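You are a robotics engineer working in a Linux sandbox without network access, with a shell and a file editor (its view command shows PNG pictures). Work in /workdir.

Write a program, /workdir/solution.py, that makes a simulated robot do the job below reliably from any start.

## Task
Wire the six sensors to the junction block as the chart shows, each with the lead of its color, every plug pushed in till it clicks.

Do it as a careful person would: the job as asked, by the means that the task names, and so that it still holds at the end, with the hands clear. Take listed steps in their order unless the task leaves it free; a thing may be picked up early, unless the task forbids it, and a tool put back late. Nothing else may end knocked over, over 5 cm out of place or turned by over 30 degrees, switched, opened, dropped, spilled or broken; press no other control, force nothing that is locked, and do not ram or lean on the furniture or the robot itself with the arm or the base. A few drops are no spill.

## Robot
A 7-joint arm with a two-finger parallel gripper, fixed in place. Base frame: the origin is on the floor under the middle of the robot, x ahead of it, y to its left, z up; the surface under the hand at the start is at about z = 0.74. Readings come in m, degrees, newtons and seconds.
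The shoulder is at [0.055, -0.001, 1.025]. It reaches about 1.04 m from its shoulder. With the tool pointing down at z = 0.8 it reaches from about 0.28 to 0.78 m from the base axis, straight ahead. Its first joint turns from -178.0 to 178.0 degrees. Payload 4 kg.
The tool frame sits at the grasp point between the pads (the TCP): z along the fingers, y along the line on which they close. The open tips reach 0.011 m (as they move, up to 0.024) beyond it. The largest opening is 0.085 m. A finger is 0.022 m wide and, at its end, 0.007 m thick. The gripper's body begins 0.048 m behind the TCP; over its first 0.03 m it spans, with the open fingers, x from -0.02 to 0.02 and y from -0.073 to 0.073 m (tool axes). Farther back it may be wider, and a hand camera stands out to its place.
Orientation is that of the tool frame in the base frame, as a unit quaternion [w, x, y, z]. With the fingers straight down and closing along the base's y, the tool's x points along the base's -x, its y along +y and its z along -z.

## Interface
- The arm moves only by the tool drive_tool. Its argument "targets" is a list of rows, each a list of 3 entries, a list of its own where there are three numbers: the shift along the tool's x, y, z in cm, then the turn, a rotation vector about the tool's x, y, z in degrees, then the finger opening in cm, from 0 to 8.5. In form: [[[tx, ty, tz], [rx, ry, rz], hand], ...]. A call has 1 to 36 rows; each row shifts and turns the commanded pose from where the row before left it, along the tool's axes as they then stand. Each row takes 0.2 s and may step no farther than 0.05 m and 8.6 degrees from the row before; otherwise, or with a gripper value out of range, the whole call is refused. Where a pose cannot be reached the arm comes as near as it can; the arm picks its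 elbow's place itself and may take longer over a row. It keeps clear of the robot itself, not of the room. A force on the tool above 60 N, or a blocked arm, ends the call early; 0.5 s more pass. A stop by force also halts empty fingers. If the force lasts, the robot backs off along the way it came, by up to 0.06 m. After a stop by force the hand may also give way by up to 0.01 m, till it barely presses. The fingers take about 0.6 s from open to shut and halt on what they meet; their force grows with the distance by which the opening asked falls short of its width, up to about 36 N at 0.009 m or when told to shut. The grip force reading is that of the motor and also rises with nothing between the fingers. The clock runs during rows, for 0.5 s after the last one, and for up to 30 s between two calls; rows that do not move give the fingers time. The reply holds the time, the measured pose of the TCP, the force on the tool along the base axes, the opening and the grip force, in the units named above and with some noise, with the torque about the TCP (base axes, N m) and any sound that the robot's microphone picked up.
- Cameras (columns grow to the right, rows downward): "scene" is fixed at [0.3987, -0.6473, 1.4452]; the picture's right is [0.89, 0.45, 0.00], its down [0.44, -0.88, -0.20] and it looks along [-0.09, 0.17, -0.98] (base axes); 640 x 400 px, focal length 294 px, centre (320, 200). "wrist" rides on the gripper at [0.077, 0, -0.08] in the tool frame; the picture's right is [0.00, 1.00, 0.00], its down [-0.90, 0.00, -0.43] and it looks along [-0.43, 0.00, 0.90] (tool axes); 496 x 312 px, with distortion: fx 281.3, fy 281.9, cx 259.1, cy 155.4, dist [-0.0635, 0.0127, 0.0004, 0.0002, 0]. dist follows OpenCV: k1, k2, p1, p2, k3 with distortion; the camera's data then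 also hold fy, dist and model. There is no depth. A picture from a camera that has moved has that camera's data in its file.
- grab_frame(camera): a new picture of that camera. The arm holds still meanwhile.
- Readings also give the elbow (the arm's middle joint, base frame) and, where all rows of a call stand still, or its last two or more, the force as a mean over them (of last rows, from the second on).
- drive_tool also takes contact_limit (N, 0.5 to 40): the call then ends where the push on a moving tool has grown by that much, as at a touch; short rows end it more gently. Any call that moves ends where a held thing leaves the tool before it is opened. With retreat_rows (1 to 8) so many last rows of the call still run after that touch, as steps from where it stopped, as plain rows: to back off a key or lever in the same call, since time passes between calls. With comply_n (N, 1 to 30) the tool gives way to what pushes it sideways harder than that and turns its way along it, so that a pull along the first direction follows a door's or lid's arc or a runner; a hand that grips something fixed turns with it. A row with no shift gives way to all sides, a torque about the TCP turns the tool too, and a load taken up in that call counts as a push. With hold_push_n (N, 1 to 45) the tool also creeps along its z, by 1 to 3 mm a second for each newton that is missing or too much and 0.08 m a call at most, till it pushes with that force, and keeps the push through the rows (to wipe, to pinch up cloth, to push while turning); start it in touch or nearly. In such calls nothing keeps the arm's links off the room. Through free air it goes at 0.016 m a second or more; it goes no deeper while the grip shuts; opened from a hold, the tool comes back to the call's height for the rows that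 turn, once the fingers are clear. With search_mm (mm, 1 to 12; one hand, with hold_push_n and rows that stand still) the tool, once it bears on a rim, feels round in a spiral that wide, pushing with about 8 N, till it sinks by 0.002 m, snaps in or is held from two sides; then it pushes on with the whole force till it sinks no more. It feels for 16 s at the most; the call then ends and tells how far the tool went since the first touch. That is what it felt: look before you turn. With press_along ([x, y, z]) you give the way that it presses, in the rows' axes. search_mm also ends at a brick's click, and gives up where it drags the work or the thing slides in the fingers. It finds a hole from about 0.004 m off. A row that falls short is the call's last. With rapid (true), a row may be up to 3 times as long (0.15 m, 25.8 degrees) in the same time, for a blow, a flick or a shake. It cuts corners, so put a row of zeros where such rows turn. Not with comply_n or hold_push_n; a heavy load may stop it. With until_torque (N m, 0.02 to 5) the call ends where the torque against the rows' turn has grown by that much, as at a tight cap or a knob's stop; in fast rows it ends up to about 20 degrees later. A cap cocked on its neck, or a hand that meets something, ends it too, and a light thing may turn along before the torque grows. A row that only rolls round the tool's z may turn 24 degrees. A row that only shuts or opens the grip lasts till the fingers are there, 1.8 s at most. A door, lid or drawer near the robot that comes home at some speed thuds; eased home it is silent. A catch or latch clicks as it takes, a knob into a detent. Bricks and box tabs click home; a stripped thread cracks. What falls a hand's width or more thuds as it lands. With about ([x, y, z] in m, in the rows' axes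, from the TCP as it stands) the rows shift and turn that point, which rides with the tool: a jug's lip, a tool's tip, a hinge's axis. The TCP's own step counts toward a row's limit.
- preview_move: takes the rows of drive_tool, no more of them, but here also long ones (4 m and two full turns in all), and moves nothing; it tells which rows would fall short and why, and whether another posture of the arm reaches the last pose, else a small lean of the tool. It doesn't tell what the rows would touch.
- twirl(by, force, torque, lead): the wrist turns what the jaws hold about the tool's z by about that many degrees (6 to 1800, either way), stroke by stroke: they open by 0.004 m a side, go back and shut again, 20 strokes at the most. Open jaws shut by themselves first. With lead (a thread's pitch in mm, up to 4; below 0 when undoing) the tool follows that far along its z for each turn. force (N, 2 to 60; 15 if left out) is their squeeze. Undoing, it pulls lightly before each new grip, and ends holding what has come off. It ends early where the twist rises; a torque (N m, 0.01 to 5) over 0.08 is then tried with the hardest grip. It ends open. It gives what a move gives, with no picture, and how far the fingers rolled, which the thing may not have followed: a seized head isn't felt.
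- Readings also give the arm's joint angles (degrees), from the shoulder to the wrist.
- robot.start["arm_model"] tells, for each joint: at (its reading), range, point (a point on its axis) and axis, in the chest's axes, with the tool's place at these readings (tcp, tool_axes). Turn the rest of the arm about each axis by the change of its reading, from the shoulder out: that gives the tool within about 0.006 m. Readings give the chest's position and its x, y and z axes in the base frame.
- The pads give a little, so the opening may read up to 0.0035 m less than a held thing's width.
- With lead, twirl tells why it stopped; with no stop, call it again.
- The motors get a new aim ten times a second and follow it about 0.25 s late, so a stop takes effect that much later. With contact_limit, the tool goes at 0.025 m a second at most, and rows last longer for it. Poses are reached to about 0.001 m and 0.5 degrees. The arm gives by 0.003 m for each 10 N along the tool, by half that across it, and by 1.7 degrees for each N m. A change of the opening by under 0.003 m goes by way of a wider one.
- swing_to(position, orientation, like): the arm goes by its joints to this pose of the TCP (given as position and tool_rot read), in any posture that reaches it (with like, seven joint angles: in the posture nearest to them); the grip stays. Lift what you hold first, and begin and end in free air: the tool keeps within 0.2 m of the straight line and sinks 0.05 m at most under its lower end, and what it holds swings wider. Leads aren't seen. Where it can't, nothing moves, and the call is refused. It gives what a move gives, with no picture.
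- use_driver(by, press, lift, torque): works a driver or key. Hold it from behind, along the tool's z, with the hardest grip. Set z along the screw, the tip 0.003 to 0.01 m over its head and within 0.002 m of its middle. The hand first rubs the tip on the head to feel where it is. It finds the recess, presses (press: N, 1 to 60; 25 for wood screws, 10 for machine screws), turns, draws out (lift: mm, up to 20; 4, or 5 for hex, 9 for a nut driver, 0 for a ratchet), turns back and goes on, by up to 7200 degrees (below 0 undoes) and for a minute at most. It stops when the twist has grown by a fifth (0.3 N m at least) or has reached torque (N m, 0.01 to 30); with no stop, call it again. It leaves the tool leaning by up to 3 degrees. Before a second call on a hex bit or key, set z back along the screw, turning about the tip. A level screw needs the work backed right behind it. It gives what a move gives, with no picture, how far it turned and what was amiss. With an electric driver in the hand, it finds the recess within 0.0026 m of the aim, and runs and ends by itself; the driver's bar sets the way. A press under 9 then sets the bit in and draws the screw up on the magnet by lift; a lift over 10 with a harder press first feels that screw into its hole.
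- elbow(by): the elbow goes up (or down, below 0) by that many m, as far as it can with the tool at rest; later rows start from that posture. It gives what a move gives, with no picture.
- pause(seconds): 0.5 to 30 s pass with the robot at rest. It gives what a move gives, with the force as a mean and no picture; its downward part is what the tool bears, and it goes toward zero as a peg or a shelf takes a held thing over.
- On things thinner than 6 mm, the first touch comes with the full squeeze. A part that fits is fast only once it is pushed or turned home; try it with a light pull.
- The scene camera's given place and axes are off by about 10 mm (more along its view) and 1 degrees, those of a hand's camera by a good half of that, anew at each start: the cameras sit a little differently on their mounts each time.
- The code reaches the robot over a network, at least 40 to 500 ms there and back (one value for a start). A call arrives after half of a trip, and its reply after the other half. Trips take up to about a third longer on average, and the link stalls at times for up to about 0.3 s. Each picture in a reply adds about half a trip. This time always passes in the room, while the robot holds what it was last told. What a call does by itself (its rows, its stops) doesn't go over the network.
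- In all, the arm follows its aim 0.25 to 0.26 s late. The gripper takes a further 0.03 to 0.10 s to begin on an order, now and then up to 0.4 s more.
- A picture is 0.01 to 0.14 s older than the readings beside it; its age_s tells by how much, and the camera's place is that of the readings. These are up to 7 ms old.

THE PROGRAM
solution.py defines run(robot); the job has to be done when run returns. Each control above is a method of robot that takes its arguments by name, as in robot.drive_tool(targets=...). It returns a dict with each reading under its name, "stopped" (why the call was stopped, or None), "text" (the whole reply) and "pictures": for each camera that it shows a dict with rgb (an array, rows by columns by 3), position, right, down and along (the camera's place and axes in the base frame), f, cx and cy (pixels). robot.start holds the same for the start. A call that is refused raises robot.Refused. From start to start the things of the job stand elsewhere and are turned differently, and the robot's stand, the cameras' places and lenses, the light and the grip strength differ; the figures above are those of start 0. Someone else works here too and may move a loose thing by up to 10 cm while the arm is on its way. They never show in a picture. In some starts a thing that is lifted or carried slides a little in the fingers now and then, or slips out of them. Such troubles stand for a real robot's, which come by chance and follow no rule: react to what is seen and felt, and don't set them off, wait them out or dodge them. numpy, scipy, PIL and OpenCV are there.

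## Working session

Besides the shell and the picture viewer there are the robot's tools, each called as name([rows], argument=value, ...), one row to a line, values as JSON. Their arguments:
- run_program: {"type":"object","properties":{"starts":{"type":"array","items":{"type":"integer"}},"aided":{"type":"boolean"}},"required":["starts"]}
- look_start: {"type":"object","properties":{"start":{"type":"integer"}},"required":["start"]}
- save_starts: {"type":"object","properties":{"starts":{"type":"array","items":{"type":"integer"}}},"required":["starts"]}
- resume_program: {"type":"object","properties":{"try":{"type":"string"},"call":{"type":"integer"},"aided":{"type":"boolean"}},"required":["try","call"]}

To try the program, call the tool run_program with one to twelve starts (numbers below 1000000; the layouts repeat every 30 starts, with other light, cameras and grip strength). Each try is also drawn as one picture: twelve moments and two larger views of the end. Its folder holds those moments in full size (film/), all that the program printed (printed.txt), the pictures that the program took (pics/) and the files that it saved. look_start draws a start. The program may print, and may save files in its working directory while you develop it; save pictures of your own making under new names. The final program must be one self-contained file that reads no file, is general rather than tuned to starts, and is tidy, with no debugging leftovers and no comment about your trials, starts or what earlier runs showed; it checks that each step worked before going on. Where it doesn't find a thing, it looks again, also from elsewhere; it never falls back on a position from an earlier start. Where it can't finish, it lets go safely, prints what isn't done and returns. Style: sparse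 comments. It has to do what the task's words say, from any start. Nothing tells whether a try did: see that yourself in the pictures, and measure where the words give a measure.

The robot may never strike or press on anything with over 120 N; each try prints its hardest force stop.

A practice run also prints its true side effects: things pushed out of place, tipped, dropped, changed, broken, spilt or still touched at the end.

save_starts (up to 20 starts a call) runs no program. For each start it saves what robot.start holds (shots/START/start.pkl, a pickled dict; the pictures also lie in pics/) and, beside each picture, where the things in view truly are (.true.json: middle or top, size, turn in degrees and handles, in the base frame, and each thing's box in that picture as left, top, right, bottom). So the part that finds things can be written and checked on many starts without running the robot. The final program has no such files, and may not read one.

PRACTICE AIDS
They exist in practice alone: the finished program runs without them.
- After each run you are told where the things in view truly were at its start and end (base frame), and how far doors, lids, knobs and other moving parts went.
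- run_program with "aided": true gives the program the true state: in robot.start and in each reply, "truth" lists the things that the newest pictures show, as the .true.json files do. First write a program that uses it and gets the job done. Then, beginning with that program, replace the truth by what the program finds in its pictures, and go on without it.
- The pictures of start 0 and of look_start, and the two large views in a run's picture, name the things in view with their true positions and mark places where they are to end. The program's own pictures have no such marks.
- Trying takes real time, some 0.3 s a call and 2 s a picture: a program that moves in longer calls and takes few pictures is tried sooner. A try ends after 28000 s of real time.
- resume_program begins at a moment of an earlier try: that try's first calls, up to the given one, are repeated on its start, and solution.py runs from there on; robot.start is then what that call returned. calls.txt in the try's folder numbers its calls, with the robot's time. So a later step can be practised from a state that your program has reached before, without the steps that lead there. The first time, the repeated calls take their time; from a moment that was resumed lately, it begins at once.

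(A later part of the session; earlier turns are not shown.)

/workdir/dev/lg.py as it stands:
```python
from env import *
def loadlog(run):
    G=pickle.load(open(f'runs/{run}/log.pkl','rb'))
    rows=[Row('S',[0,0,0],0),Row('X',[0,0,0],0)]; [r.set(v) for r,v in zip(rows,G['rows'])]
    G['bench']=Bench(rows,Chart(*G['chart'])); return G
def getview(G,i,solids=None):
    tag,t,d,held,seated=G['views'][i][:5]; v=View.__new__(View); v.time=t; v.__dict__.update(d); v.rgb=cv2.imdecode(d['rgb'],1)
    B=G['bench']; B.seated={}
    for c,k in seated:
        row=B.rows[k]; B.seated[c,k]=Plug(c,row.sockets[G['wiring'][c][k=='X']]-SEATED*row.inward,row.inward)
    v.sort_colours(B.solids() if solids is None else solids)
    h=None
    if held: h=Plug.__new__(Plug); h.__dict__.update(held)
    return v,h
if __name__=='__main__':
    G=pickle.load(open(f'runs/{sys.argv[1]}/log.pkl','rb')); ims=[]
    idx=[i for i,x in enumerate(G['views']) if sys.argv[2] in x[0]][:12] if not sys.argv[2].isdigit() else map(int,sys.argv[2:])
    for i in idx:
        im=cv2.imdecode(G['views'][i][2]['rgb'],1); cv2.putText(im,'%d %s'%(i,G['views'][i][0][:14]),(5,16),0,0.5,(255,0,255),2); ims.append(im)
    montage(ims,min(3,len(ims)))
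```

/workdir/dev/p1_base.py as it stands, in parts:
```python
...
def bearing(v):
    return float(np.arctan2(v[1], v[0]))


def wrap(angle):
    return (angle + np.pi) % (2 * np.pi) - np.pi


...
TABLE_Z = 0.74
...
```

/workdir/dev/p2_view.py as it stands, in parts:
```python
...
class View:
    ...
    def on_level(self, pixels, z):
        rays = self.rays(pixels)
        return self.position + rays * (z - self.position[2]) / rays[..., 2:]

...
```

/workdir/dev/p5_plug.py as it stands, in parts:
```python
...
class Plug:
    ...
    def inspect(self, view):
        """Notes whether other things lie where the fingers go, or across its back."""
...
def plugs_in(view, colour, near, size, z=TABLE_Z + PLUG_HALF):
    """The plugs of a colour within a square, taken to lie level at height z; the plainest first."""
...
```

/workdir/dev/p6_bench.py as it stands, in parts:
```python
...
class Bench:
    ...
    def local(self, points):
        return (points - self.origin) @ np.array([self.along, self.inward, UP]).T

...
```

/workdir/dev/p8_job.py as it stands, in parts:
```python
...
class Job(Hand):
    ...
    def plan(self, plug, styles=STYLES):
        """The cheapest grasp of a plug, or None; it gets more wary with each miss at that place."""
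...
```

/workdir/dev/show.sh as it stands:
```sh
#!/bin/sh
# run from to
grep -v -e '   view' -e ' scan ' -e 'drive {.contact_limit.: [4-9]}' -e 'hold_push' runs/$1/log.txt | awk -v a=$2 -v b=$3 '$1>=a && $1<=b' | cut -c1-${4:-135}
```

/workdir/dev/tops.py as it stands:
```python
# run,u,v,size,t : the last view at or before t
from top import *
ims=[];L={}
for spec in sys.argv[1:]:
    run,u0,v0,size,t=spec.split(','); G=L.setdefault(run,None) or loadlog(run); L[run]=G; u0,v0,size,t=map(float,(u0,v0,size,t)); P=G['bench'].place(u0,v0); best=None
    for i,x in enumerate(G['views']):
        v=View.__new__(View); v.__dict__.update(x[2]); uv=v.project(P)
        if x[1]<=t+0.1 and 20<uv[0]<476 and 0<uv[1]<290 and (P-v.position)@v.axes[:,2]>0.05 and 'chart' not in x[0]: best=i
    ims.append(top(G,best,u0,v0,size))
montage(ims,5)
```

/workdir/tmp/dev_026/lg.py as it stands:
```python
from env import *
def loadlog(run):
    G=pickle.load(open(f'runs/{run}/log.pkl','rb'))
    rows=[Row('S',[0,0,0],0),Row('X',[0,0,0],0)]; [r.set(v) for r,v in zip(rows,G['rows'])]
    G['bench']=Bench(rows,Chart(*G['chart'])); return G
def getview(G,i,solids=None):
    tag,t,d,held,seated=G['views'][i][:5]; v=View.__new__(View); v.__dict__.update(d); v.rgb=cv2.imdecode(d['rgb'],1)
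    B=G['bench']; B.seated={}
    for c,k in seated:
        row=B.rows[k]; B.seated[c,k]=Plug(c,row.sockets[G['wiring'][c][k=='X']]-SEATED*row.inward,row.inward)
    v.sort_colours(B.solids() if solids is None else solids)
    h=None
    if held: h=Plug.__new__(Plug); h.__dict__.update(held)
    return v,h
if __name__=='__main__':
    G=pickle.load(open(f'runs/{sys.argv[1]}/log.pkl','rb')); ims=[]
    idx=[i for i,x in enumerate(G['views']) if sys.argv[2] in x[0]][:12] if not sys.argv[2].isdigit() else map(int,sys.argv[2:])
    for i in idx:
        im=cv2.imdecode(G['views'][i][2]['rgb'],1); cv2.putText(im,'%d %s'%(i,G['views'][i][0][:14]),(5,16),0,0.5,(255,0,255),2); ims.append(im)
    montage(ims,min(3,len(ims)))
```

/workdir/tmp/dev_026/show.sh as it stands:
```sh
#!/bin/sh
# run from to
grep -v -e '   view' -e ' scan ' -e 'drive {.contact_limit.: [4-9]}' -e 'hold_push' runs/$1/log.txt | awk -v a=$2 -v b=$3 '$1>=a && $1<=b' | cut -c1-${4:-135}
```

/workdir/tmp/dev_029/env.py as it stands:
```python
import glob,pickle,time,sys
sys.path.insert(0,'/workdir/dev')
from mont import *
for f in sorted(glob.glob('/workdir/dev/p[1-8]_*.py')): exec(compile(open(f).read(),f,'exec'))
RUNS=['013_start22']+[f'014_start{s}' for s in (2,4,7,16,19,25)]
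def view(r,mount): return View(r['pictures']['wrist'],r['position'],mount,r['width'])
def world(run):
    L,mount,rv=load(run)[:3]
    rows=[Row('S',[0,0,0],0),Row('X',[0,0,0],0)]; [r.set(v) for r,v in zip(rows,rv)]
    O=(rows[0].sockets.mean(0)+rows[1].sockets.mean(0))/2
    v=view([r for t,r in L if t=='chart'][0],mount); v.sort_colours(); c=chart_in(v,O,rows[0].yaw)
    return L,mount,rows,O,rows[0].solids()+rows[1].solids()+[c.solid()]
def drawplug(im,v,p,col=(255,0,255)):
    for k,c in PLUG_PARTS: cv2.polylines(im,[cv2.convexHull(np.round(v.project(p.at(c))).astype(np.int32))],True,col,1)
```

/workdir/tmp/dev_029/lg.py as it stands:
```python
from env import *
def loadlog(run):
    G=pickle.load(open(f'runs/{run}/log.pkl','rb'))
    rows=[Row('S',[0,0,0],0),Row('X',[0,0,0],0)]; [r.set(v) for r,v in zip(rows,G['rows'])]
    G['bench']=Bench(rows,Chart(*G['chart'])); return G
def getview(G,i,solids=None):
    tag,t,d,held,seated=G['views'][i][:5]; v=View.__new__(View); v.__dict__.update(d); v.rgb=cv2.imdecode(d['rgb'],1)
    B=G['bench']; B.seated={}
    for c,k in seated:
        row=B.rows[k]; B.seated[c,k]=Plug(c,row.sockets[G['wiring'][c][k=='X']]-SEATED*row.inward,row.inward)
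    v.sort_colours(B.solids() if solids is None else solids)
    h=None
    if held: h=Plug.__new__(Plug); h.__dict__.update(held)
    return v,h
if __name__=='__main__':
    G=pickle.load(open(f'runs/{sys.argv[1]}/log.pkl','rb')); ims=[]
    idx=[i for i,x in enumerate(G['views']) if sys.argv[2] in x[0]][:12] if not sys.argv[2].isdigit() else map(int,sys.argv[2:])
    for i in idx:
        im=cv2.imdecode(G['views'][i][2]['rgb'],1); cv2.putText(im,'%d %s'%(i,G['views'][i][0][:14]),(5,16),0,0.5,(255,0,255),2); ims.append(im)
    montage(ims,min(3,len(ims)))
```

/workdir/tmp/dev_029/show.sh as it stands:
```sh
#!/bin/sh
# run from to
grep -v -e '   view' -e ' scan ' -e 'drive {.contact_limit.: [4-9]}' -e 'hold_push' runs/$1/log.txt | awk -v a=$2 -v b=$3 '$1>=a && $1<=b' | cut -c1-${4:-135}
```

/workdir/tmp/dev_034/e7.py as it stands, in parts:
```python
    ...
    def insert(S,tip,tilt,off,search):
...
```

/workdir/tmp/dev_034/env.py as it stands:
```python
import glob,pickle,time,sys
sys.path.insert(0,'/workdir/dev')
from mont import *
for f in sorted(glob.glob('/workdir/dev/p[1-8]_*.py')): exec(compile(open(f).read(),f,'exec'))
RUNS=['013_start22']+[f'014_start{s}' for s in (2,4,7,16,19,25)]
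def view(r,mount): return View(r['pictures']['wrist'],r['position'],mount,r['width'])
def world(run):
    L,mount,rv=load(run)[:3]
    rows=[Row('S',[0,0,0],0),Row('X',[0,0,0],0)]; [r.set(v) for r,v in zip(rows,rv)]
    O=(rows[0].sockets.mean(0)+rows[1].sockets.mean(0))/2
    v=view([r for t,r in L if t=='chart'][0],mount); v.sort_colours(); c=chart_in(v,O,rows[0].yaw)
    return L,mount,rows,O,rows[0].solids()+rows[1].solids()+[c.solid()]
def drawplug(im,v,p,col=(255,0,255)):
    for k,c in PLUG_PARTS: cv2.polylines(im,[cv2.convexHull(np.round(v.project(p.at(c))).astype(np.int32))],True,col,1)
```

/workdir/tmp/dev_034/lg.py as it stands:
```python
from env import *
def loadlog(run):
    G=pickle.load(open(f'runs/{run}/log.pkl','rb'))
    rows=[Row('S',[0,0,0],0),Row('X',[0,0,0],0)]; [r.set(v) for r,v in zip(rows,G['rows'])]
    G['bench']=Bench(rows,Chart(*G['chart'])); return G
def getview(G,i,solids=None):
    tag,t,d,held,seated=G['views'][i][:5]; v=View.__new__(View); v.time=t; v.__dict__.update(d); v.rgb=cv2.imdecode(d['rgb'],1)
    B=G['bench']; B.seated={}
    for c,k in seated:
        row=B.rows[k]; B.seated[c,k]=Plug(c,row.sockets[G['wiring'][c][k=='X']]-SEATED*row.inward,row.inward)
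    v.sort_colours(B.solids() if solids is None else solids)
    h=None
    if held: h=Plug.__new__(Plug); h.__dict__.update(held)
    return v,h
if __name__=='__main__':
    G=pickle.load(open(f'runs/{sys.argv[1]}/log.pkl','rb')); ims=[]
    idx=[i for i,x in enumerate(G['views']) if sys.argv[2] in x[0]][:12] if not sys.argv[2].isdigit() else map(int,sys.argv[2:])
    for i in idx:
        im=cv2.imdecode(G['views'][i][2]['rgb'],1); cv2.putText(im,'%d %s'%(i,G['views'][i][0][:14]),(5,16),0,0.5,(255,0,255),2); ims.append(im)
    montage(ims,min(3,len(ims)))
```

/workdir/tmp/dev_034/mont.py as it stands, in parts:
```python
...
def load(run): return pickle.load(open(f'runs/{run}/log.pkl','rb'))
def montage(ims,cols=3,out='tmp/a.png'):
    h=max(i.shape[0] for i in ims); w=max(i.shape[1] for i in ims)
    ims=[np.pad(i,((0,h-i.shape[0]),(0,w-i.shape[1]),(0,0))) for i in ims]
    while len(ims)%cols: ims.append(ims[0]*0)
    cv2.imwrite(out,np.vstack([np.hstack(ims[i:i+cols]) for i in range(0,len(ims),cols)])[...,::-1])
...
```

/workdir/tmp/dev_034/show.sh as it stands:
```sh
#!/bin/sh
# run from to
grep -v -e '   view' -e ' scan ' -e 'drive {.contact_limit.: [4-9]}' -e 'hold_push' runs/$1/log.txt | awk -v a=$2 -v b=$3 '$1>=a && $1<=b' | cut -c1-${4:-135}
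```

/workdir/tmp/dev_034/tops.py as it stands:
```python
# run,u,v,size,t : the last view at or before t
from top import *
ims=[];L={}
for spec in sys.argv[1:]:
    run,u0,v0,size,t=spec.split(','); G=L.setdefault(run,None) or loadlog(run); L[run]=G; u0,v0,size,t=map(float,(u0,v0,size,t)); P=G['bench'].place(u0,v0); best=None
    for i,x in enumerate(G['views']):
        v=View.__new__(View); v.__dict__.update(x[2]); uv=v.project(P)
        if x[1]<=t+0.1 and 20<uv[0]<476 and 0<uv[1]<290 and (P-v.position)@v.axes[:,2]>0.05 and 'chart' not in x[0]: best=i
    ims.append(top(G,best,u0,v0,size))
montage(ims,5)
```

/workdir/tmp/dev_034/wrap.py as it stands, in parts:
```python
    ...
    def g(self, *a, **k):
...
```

View /workdir/tmp/a.png

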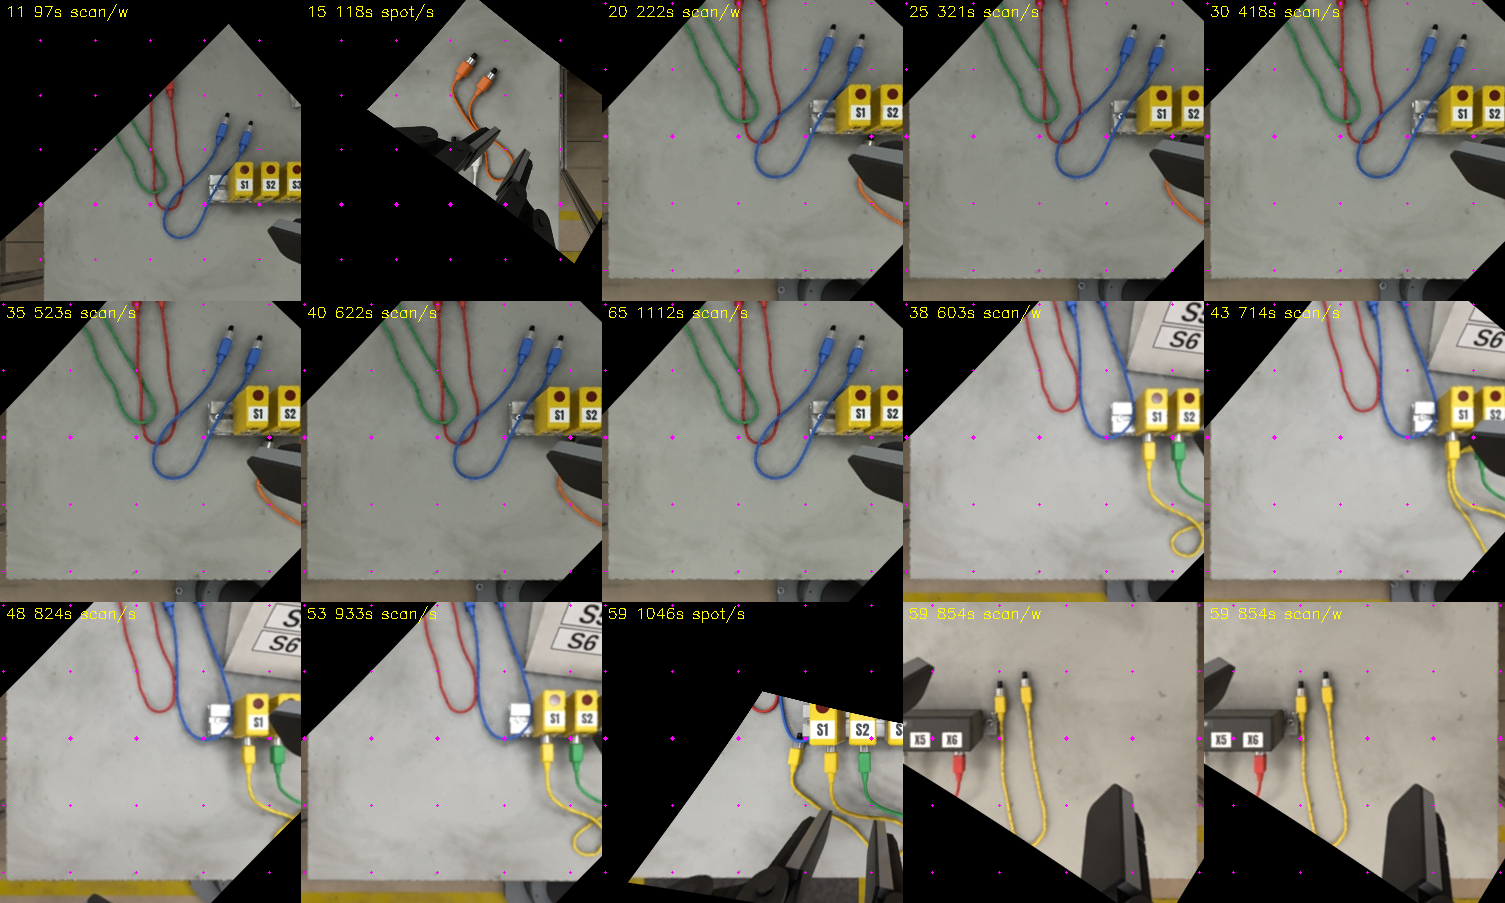

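```bash
cd /workdir; ls runs/036_start163/film runs/036_start155/film; grep "view" runs/036_start163/log.txt | sed -n 16,32p; grep "view" runs/036_start155/log.txt | sed -n 33,50p; python3 - <<'EOF'
import sys; sys.path.insert(0,'dev')
from lg import *
ims=[]
for run,idx in (('036_start163',[16,17,18,19,22,23]),('036_start155',[35,36,39,41,44,45])):
    G=pickle.load(open(f'runs/{run}/log.pkl','rb'))
    for i in idx:
        im=cv2.imdecode(G['views'][i][2]['rgb'],1); cv2.putText(im,'%d %s'%(i,G['views'][i][0][:14]),(5,16),0,0.5,(255,0,255),2); ims.append(im)
montage(ims,3)
EOF
```

```text
runs/036_start155/film:
00_0s.png
01_48s.png
02_99s.png
03_186s.png
04_279s.png
05_404s.png
06_591s.png
07_819s.png
08_1101s.png
09_1377s.png
10_1620s.png
11_1795s.png

runs/036_start163/film:
00_0s.png
01_66s.png
02_132s.png
03_206s.png
04_348s.png
05_556s.png
06_883s.png
07_1165s.png
08_1452s.png
09_1719s.png
10_2121s.png
11_2602s.png
 118.1    view 15 spot/sight/pick_up [-92, 64, 0, 33, -4, 63, 11]
 120.7    view 16 spot/sight/pick_up [-82, 64, 2, 39, -3, 58, 2]
 191.9    view 17 refit_held/line_up [-10, 25, 12, 134, 52, 4, -76]
 214.3    view 18 scan/wire [-112, 11, -17, 100, 0, 45, 8]
 217.0    view 19 scan/wire [-95, 30, -18, 72, 9, 54, 0]
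 222.9    view 20 scan/wire [-3, 6, -5, 105, 1, 44, -1]
 228.9    view 21 scan/search [-10, 13, -2, 123, -2, 20, 4]
 232.5    view 22 scan/search [-13, 22, 2, 83, -2, 50, 3]
 235.5    view 23 scan/search [-5, 1, -3, 110, 0, 44, 0]
 299.8    view 24 refit_held/line_up [-22, 31, 6, 115, -6, 35, -13]
 321.0    view 25 scan/start_over [-2, 7, -4, 104, 1, 44, 0]
 325.5    view 26 scan/search [-8, 12, 0, 122, -1, 21, 2]
 328.9    view 27 scan/search [-12, 22, 3, 83, -3, 50, 4]
 331.8    view 28 scan/search [-4, 1, -2, 110, 0, 44, 1]
 397.4    view 29 refit_held/line_up [-22, 30, 6, 115, -5, 34, -14]
 418.3    view 30 scan/start_over [-3, 7, -4, 104, 1, 45, 0]
 422.9    view 31 scan/search [-9, 12, -1, 122, -1, 21, 2]
 479.6    view 32 view_chart/pick_up [-28, -20, 9, 125, 19, 26, -20]
 489.3    view 33 spot/sight/pick_up [-77, 53, 2, 52, -2, 75, 18]
 494.2    view 34 spot/sight/pick_up [-68, 51, 1, 63, -1, 66, 8]
 567.1    view 35 refit_held/line_up [-22, 38, -18, 102, 17, 43, -49]
 592.6    view 36 scan/wire [-90, 5, 6, 106, -7, 45, 15]
 596.8    view 37 scan/wire [-83, 25, -2, 79, -3, 52, 8]
 603.8    view 38 scan/wire [-24, 12, -29, 100, 10, 45, -9]
 609.3    view 39 scan/search [-21, 18, -22, 116, 18, 23, -16]
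 613.7    view 40 scan/search [-25, 28, -23, 77, 15, 53, -9]
 617.9    view 41 scan/search [1, 6, -1, 105, 0, 44, -1]
 690.9    view 42 refit_held/line_up [-12, 36, -3, 103, 3, 41, -37]
 714.3    view 43 scan/start_over [-10, 13, -19, 97, 8, 46, -7]
 718.8    view 44 scan/search [-15, 17, -13, 117, 10, 22, -8]
 723.2    view 45 scan/search [-19, 27, -14, 77, 8, 52, -5]
 727.3    view 46 scan/search [0, 6, -2, 105, 1, 44, -1]
 801.8    view 47 refit_held/line_up [-14, 36, -5, 103, 4, 41, -38]
 824.5    view 48 scan/start_over [-13, 16, -18, 93, 8, 47, -7]
 828.7    view 49 scan/search [-15, 17, -14, 116, 11, 22, -9]
```

View /workdir/tmp/a.png

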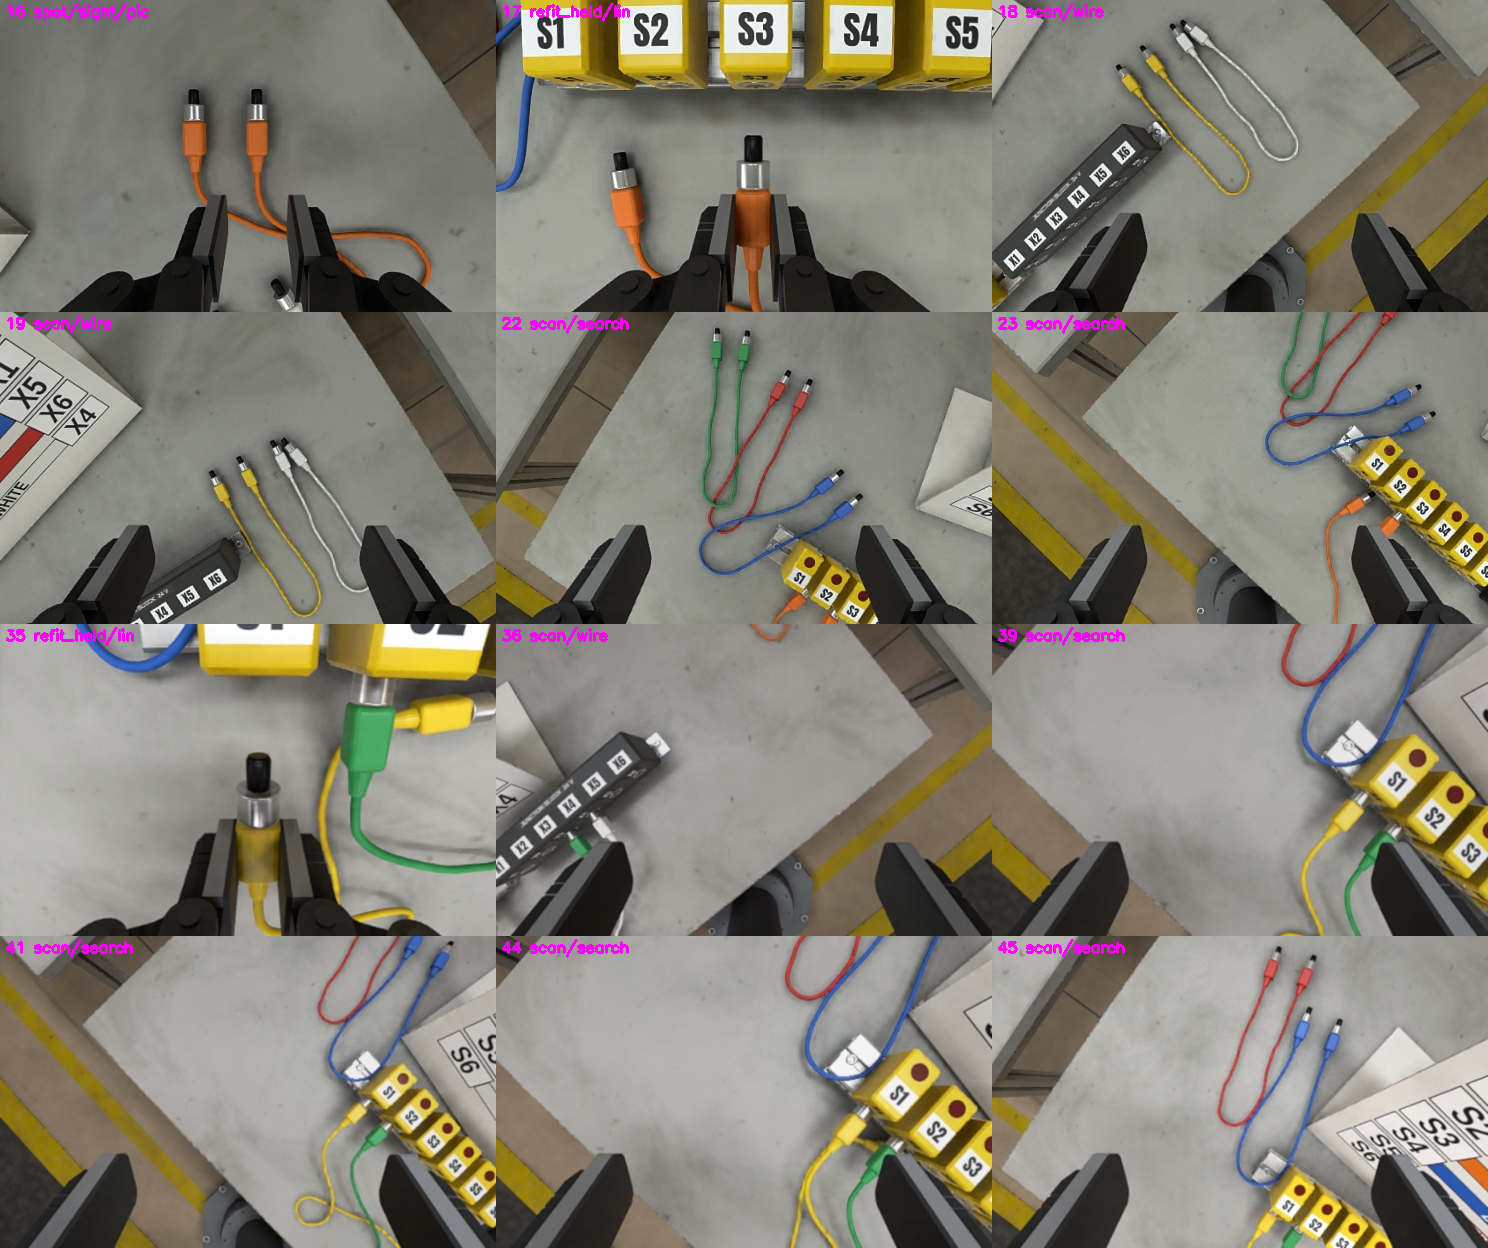

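View /workdir/runs/036_start163/film.png

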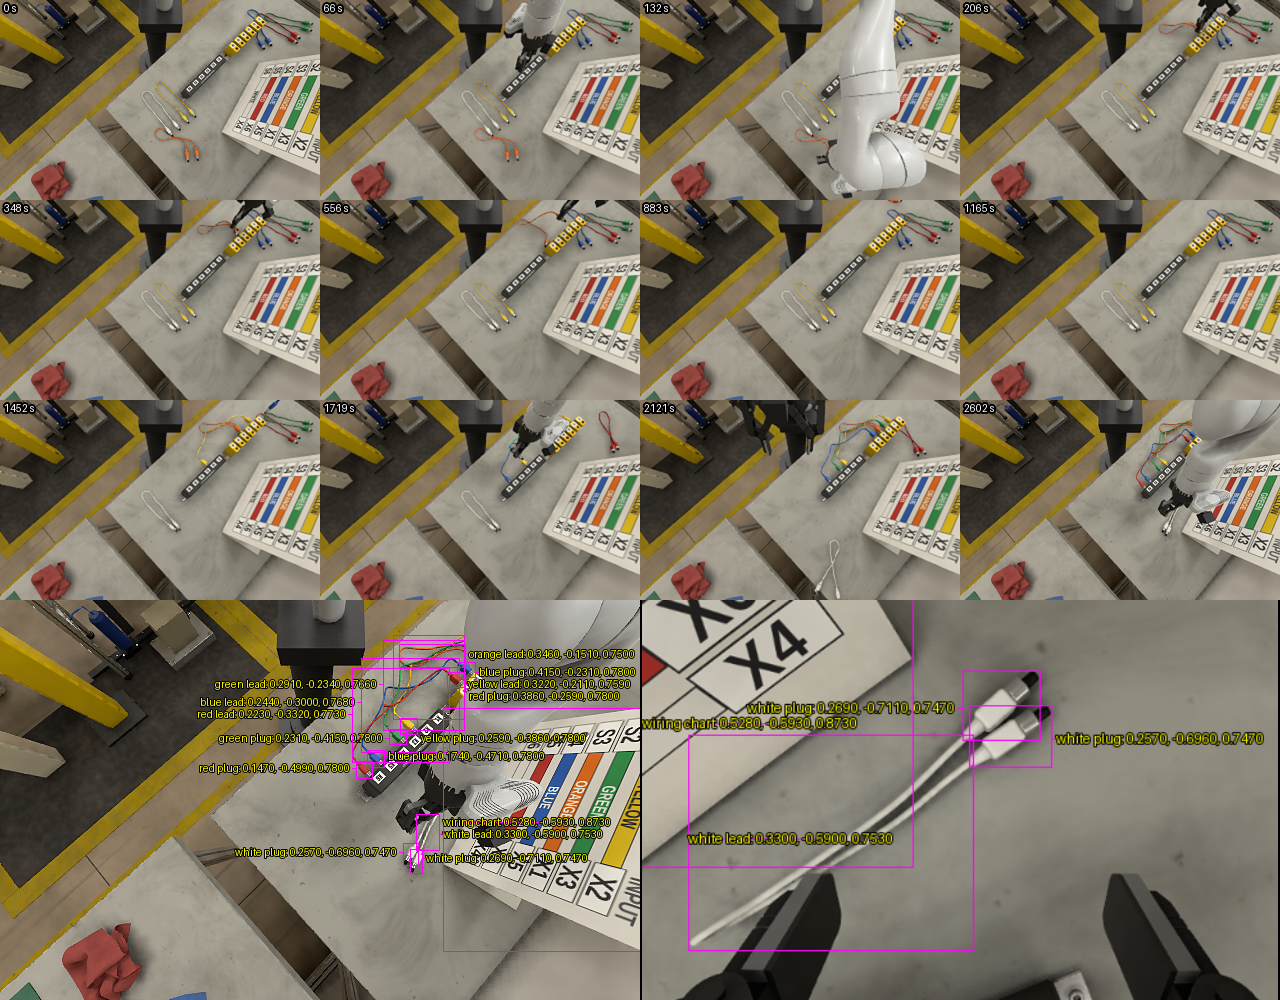

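```bash
cd /workdir; dev/show.sh 036_start163 1740 2600 150 | grep -v "refit\|took\|pushed"; grep " scan " runs/036_start163/log.txt | awk '$1>1825 && $1<1835 || $1>1930 && $1<1945 || $1>2175&&$1<2185 || $1>2250&&$1<2260'| cut -c1-260; R=036_start163; python3 dev/tops.py $R,-0.42,0.2,0.45,1805 $R,-0.38,0.15,0.45,1833 $R,0.42,0.08,0.45,1910 $R,0.35,0.12,0.45,1940 $R,0.35,0.15,0.45,1944 $R,0.4,0.25,0.55,1968 $R,-0.35,0.15,0.45,2040 $R,-0.35,0.15,0.45,2081 $R,0.4,0.25,0.45,2155 $R,0.35,0.15,0.45,2183  $R,0.4,0.2,0.45,2225 $R,0.35,0.15,0.45,2257 $R,-0.35,0.15,0.45,2335 $R,-0.35,0.15,0.45,2362 $R,0.35,0.15,0.45,2597
```

```text
1747.1 SEARCH red
1801.5 DRAG red
1801.5  hold [-0.382, 0.213, 0.027] 0.014
1808.5  hold [-0.382, 0.213, 0.027] 0.014
1830.3  set down [-0.28, 0.18, 0.0]
1832.9 SEARCH white
1901.2 DRAG white
1901.2  hold [0.425, 0.047, 0.025] 0.014
1912.7  hold [0.426, 0.047, 0.025] 0.014
1936.7  set down [0.32, 0.14, 0.0]
1939.1 WIRE white[0.297, 0.176, 0.007] y13 p0 b0.88 n0.81 flip1 tilt0 roll0 op0.026 cost0.0 direct []
1943.1  sight white[0.333, 0.208, 0.007] y7 p0 b0.93 n0.89
1943.1  take white[0.333, 0.208, 0.007] y7 p0 b0.93 n0.89 flip1 tilt10 roll0 op0.026 cost0.3 direct DRIFT [ -0.6 -12.1   0. ]
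1947.9 !! TROUBLE in close_on something is in the fingers' way | None | w 0.0264 [0.365, 0.215, 0.125] 
1968.8 SEARCH red
2030.7 DRAG red
2030.7  hold [-0.29, 0.175, 0.025] 0.014
2037.0  hold [-0.265, 0.16, 0.025] 0.014
2048.3 !! TROUBLE in close_on the fingers missed | None | w 0.0142 [-0.265, 0.161, 0.103] 
2067.1 WIRE red[-0.28, 0.164, 0.007] y-17 p0 b0.58 n0.43 flip1 tilt20 roll-16 op0.026 cost3.3 direct []
2080.1  sight red[-0.255, 0.196, 0.007] y-33 p0 b0.93 n0.84 crowded
2080.1 !! TROUBLE in pick_up the plug is hemmed in | None | w 0.0261 [-0.321, 0.139, 0.116] 
2098.6 SEARCH white
2144.4 DRAG white
2144.4  hold [0.447, 0.23, 0.028] 0.014
2152.5  hold [0.444, 0.227, 0.028] 0.014
2179.6  set down [0.42, 0.12, 0.0]
2183.6 SEARCH white
2213.5 DRAG white
2213.5  hold [0.498, 0.237, 0.028] 0.014
2221.8  hold [0.494, 0.239, 0.028] 0.014
2253.6  set down [0.3, 0.18, 0.0]
2257.5 SEARCH red
2326.1 DRAG red
2326.1  hold [-0.291, 0.177, 0.025] 0.014
2332.8  hold [-0.291, 0.177, 0.025] 0.014
2357.3  set down [-0.42, 0.12, 0.0]
2360.8 WIRE red[-0.424, 0.123, 0.007] y3 p0 b0.94 n0.82 flip1 tilt0 roll0 op0.026 cost0.0 direct []
2365.0  sight red[-0.424, 0.123, 0.007] y3 p0 b0.92 n0.89
2365.0  take red[-0.424, 0.123, 0.007] y3 p0 b0.92 n0.89 flip1 tilt0 roll0 op0.026 cost0.0 direct 
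2425.4  laid [0.42, 0.02, 0.0]
2465.5 WIRE red[0.353, -0.041, 0.007] y-40 p0 b0.94 n0.82 flip1 tilt0 roll0 op0.026 cost0.0 direct ['X']
2472.2  sight red[0.353, -0.041, 0.007] y-42 p0 b0.95 n0.89
2472.2  take red[0.353, -0.041, 0.007] y-42 p0 b0.95 n0.89 flip1 tilt0 roll0 op0.026 cost0.0 direct 
2535.7 SEARCH white
2597.9 DRAG white
2597.9  hold [0.271, 0.208, 0.025] 0.014
1832.9 scan red[-0.253, 0.195, 0.007] y-34 p0 b0.94 n0.84 crowded; red[-0.278, 0.21, 0.007] y-3 p0 b0.94 n0.82 crowded; white[0.403, 0.09, 0.007] y-5 p0 b0.87 n0.82 crowded; white[0.425, 0.084, 0.007] y9 p0 b0.88 n0.90 crowded; orange[-0.218, -0.035, 0.007] y-
1939.1 scan white[0.297, 0.176, 0.007] y13 p0 b0.88 n0.81; white[0.423, 0.131, 0.007] y-51 p0 b0.88 n0.81; red[-0.278, 0.21, 0.007] y-3 p0 b0.94 n0.83; red[-0.252, 0.196, 0.007] y-33 p0 b0.93 n0.87 crowded; orange[-0.219, -0.036, 0.007] y-2 p0 b0.58 n0.43
2183.6 scan red[-0.278, 0.212, 0.007] y-8 p0 b0.94 n0.84 crowded; red[-0.255, 0.196, 0.007] y-32 p0 b0.93 n0.86 crowded; orange[-0.219, -0.036, 0.007] y-1 p0 b0.60 n0.46
2257.5 scan white[0.304, 0.197, 0.007] y-77 p0 b0.88 n0.89 crowded; white[0.307, 0.216, 0.007] y-71 p0 b0.89 n0.88 crowded; red[-0.278, 0.212, 0.007] y-7 p0 b0.92 n0.78 crowded; red[-0.255, 0.196, 0.007] y-33 p0 b0.93 n0.77 crowded; orange[-0.219, -0.036, 0.00
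```

View /workdir/tmp/a.png

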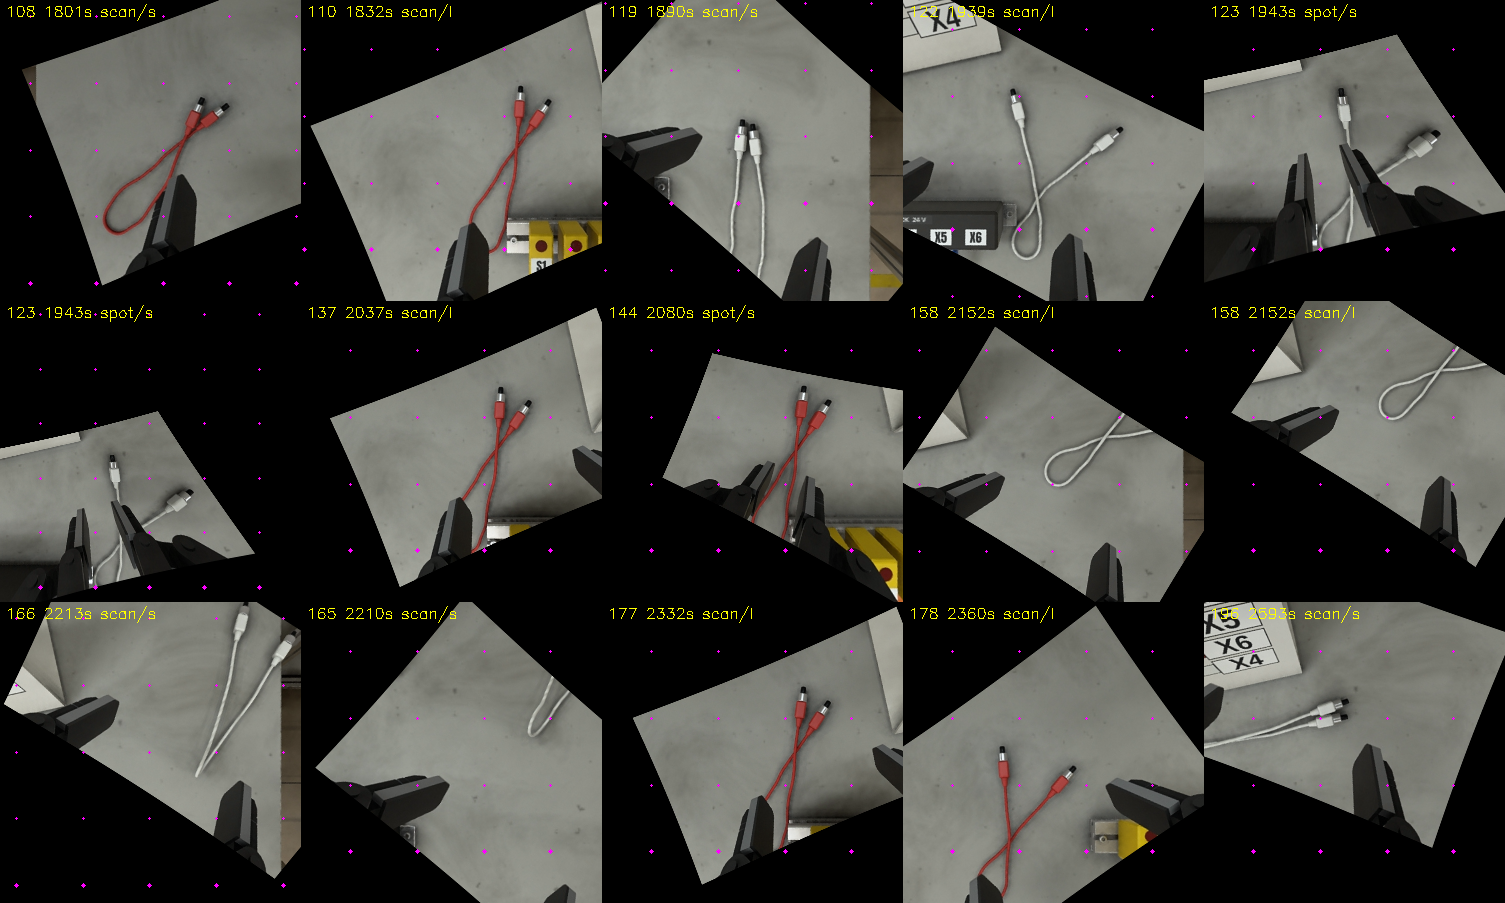

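```bash
cd /workdir; cat > dev/t16.py <<'EOF'
from lg import *
def job(run):
    G=loadlog(run)
    class FR: start=pickle.load(open(f'shots/{int(run.split("start")[1])%30}/start.pkl','rb'))
    J=Job(FR); J.bench=G['bench']; J.wiring=G['wiring']; J.mount=G['mount']; return G,J
def P(B,p): return '%s y%d b%.2f n%.2f'%(B.local(p.centre).round(3)[:2],np.degrees(wrap(bearing(p.axis)-B.yaw)),p.body,p.nose)
def Gs(g): return g and 'flip%d tilt%d roll%d op%.3f cost%.1f %s'%(g.style[1],round(np.degrees(g.style[2])),round(np.degrees(g.style[3])),g.opening,g.cost,g.direct)
if __name__=='__main__':
    G,J=job(sys.argv[1]); B=J.bench; col=sys.argv[2]
    for i in map(int,sys.argv[3:]):
        v,_=getview(G,i); ps=plugs_in(v,col,v.on_level(v.centre,TABLE_Z),2.2*(v.position[2]-TABLE_Z)); B.loose=[p.inspect(v) for p in ps]
        print(i,G['views'][i][0],[(P(B,p),Gs(J.plan(p))) for p in ps])
EOF
python3 dev/t16.py 036_start163 orange 17 20 21 22 23 24 28 29 33 34 38 39 43 44 48; python3 dev/t16.py 036_start163 red 110 137;  grep -v "   view\|drive" runs/036_start155/log.txt | awk '$1>470 && $1<500' | cut -c1-420; grep -h "WIRE" runs/036_start15[59]/log.txt | cut -c1-120
```

```text
17 refit_held/line_up [('[-0.251 -0.071] y6 b0.91 n0.87', 'flip1 tilt0 roll0 op0.026 cost0.0 True'), ('[-0.171 -0.068] y0 b0.87 n0.90', 'flip1 tilt0 roll0 op0.026 cost0.0 True')]
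20 scan/wire []
21 scan/search []
22 scan/search []
23 scan/search []
24 refit_held/line_up [('[-0.247 -0.068] y6 b0.92 n0.92', 'flip1 tilt0 roll0 op0.026 cost0.0 True'), ('[-0.17 -0.09] y0 b0.65 n0.96', 'flip1 tilt0 roll0 op0.026 cost0.0 True')]
28 scan/search []
29 refit_held/line_up [('[-0.245 -0.065] y4 b0.93 n0.89', 'flip1 tilt0 roll0 op0.026 cost0.0 True'), ('[-0.171 -0.093] y0 b0.68 n0.96', 'flip1 tilt0 roll0 op0.026 cost0.0 True')]
33 scan/search []
34 refit_held/line_up [('[-0.252 -0.077] y8 b0.91 n0.91', 'flip1 tilt0 roll0 op0.026 cost0.0 True'), ('[-0.172 -0.093] y0 b0.67 n0.95', 'flip1 tilt0 roll0 op0.026 cost0.0 True')]
38 scan/search []
39 refit_held/line_up [('[-0.252 -0.084] y10 b0.91 n0.92', 'flip1 tilt0 roll0 op0.026 cost0.0 True'), ('[-0.17  -0.091] y1 b0.66 n0.97', 'flip1 tilt0 roll0 op0.026 cost0.0 True')]
43 scan/search []
44 refit_held/line_up [('[-0.25  -0.071] y6 b0.92 n0.91', 'flip1 tilt0 roll0 op0.026 cost0.0 True'), ('[-0.17  -0.091] y0 b0.64 n0.95', 'flip1 tilt0 roll0 op0.026 cost0.0 True')]
48 scan/search []
110 scan/lay_out [('[-0.278  0.21 ] y-3 b0.94 n0.82', None), ('[-0.253  0.195] y-34 b0.94 n0.84', None)]
137 scan/lay_out [('[-0.253  0.195] y-34 b0.95 n0.85', None), ('[-0.278  0.209] y-3 b0.95 n0.85', None)]
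 471.4 scan yellow[0.253, 0.133, 0.007] y-15 p0 b0.92 n0.67; yellow[0.209, 0.144, 0.007] y-16 p0 b0.92 n0.70; blue[-0.354, 0.205, 0.007] y14 p0 b0.91 n0.63; blue[-0.31, 0.217, 0.007] y14 p0 b0.90 n0.65; red[-0.437, 0.249, 0.007] y14 p0 b0.90 n0.68; red[-0.393, 0.267, 0.007] y11 p0 b0.90 n0.67
 471.4 WIRE yellow[0.253, 0.133, 0.007] y-15 p0 b0.92 n0.67 flip1 tilt0 roll0 op0.026 cost0.0 direct []
 494.2  sight yellow[0.253, 0.133, 0.007] y-15 p0 b0.95 n0.85
 494.2  take yellow[0.253, 0.133, 0.007] y-15 p0 b0.95 n0.85 flip1 tilt0 roll0 op0.026 cost0.0 direct 
 112.9 WIRE green[-0.505, 0.045, 0.007] y-4 p0 b0.89 n0.73 flip1 tilt0 roll0 op0.026 cost0.0 direct []
 208.2 WIRE green[-0.417, 0.121, 0.007] y14 p0 b0.83 n0.71 flip1 tilt0 roll0 op0.026 cost0.0 direct ['S']
 294.8 WIRE white[0.437, 0.077, 0.007] y-2 p0 b0.89 n0.72 flip1 tilt0 roll0 op0.026 cost0.0 direct []
 389.8 WIRE white[0.437, 0.008, 0.007] y-40 p0 b0.83 n0.69 flip1 tilt0 roll0 op0.026 cost0.0 direct ['X']
 471.4 WIRE yellow[0.253, 0.133, 0.007] y-15 p0 b0.92 n0.67 flip1 tilt0 roll0 op0.026 cost0.0 direct []
1040.3 WIRE yellow[-0.312, -0.025, 0.007] y-12 p0 b0.89 n0.34 flip1 tilt0 roll0 op0.026 cost0.2 direct ['S']
1120.8 WIRE red[-0.438, 0.25, 0.007] y14 p0 b0.90 n0.65 flip1 tilt20 roll0 op0.026 cost0.7 direct []
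1239.2 WIRE red[0.428, -0.003, 0.007] y-20 p0 b0.92 n0.65 flip1 tilt0 roll0 op0.026 cost0.0 direct ['X']
1322.2 WIRE blue[-0.368, 0.245, 0.007] y10 p0 b0.91 n0.62 flip1 tilt10 roll0 op0.026 cost0.3 direct []
1454.2 WIRE blue[0.397, -0.032, 0.007] y-32 p0 b0.92 n0.67 flip1 tilt0 roll0 op0.026 cost0.0 direct ['X']
1577.6 WIRE orange[0.529, 0.253, 0.007] y0 p0 b0.94 n0.79 flip1 tilt30 roll-9 op0.026 cost2.0 direct []
1697.0 WIRE orange[-0.418, -0.015, 0.007] y36 p0 b0.90 n0.63 flip1 tilt0 roll0 op0.026 cost0.0 direct ['S']
 106.2 WIRE green[-0.497, 0.13, 0.007] y0 p0 b0.87 n0.66 flip1 tilt0 roll0 op0.026 cost0.0 direct []
 194.6 WIRE green[-0.414, -0.022, 0.007] y30 p0 b0.86 n0.61 flip1 tilt0 roll0 op0.026 cost0.0 direct ['S']
 267.5 WIRE white[0.428, 0.03, 0.007] y13 p0 b0.88 n0.76 flip1 tilt0 roll0 op0.026 cost0.0 direct []
 351.9 WIRE white[0.443, -0.026, 0.007] y-47 p0 b0.82 n0.73 flip1 tilt0 roll0 op0.026 cost0.0 direct ['X']
 419.6 WIRE yellow[0.346, 0.116, 0.007] y-19 p0 b0.93 n0.72 crowded flip1 tilt0 roll0 op0.026 cost0.0 direct []
 537.3 WIRE yellow[-0.412, 0.004, 0.007] y10 p0 b0.86 n0.58 flip1 tilt0 roll0 op0.026 cost0.0 direct ['S']
 608.0 WIRE red[-0.491, 0.06, 0.007] y-8 p0 b0.91 n0.78 flip1 tilt10 roll-9 op0.021 cost2.8 direct []
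 716.1 WIRE red[0.438, 0.027, 0.007] y-18 p0 b0.92 n0.68 flip1 tilt0 roll0 op0.026 cost0.0 direct ['X']
 789.1 WIRE orange[0.437, 0.254, 0.007] y-9 p0 b0.93 n0.68 flip1 tilt20 roll-16 op0.026 cost2.7 direct []
 908.2 WIRE orange[-0.32, -0.041, 0.007] y22 p0 b0.89 n0.79 flip1 tilt0 roll0 op0.026 cost0.0 direct ['S']
1150.4 WIRE blue[-0.317, 0.206, 0.007] y-3 p0 b0.92 n0.74 flip1 tilt0 roll0 op0.026 cost0.0 direct []
1252.0 WIRE blue[0.333, -0.019, 0.007] y-7 p0 b0.90 n0.74 flip1 tilt0 roll0 op0.026 cost0.5 direct ['X']
```

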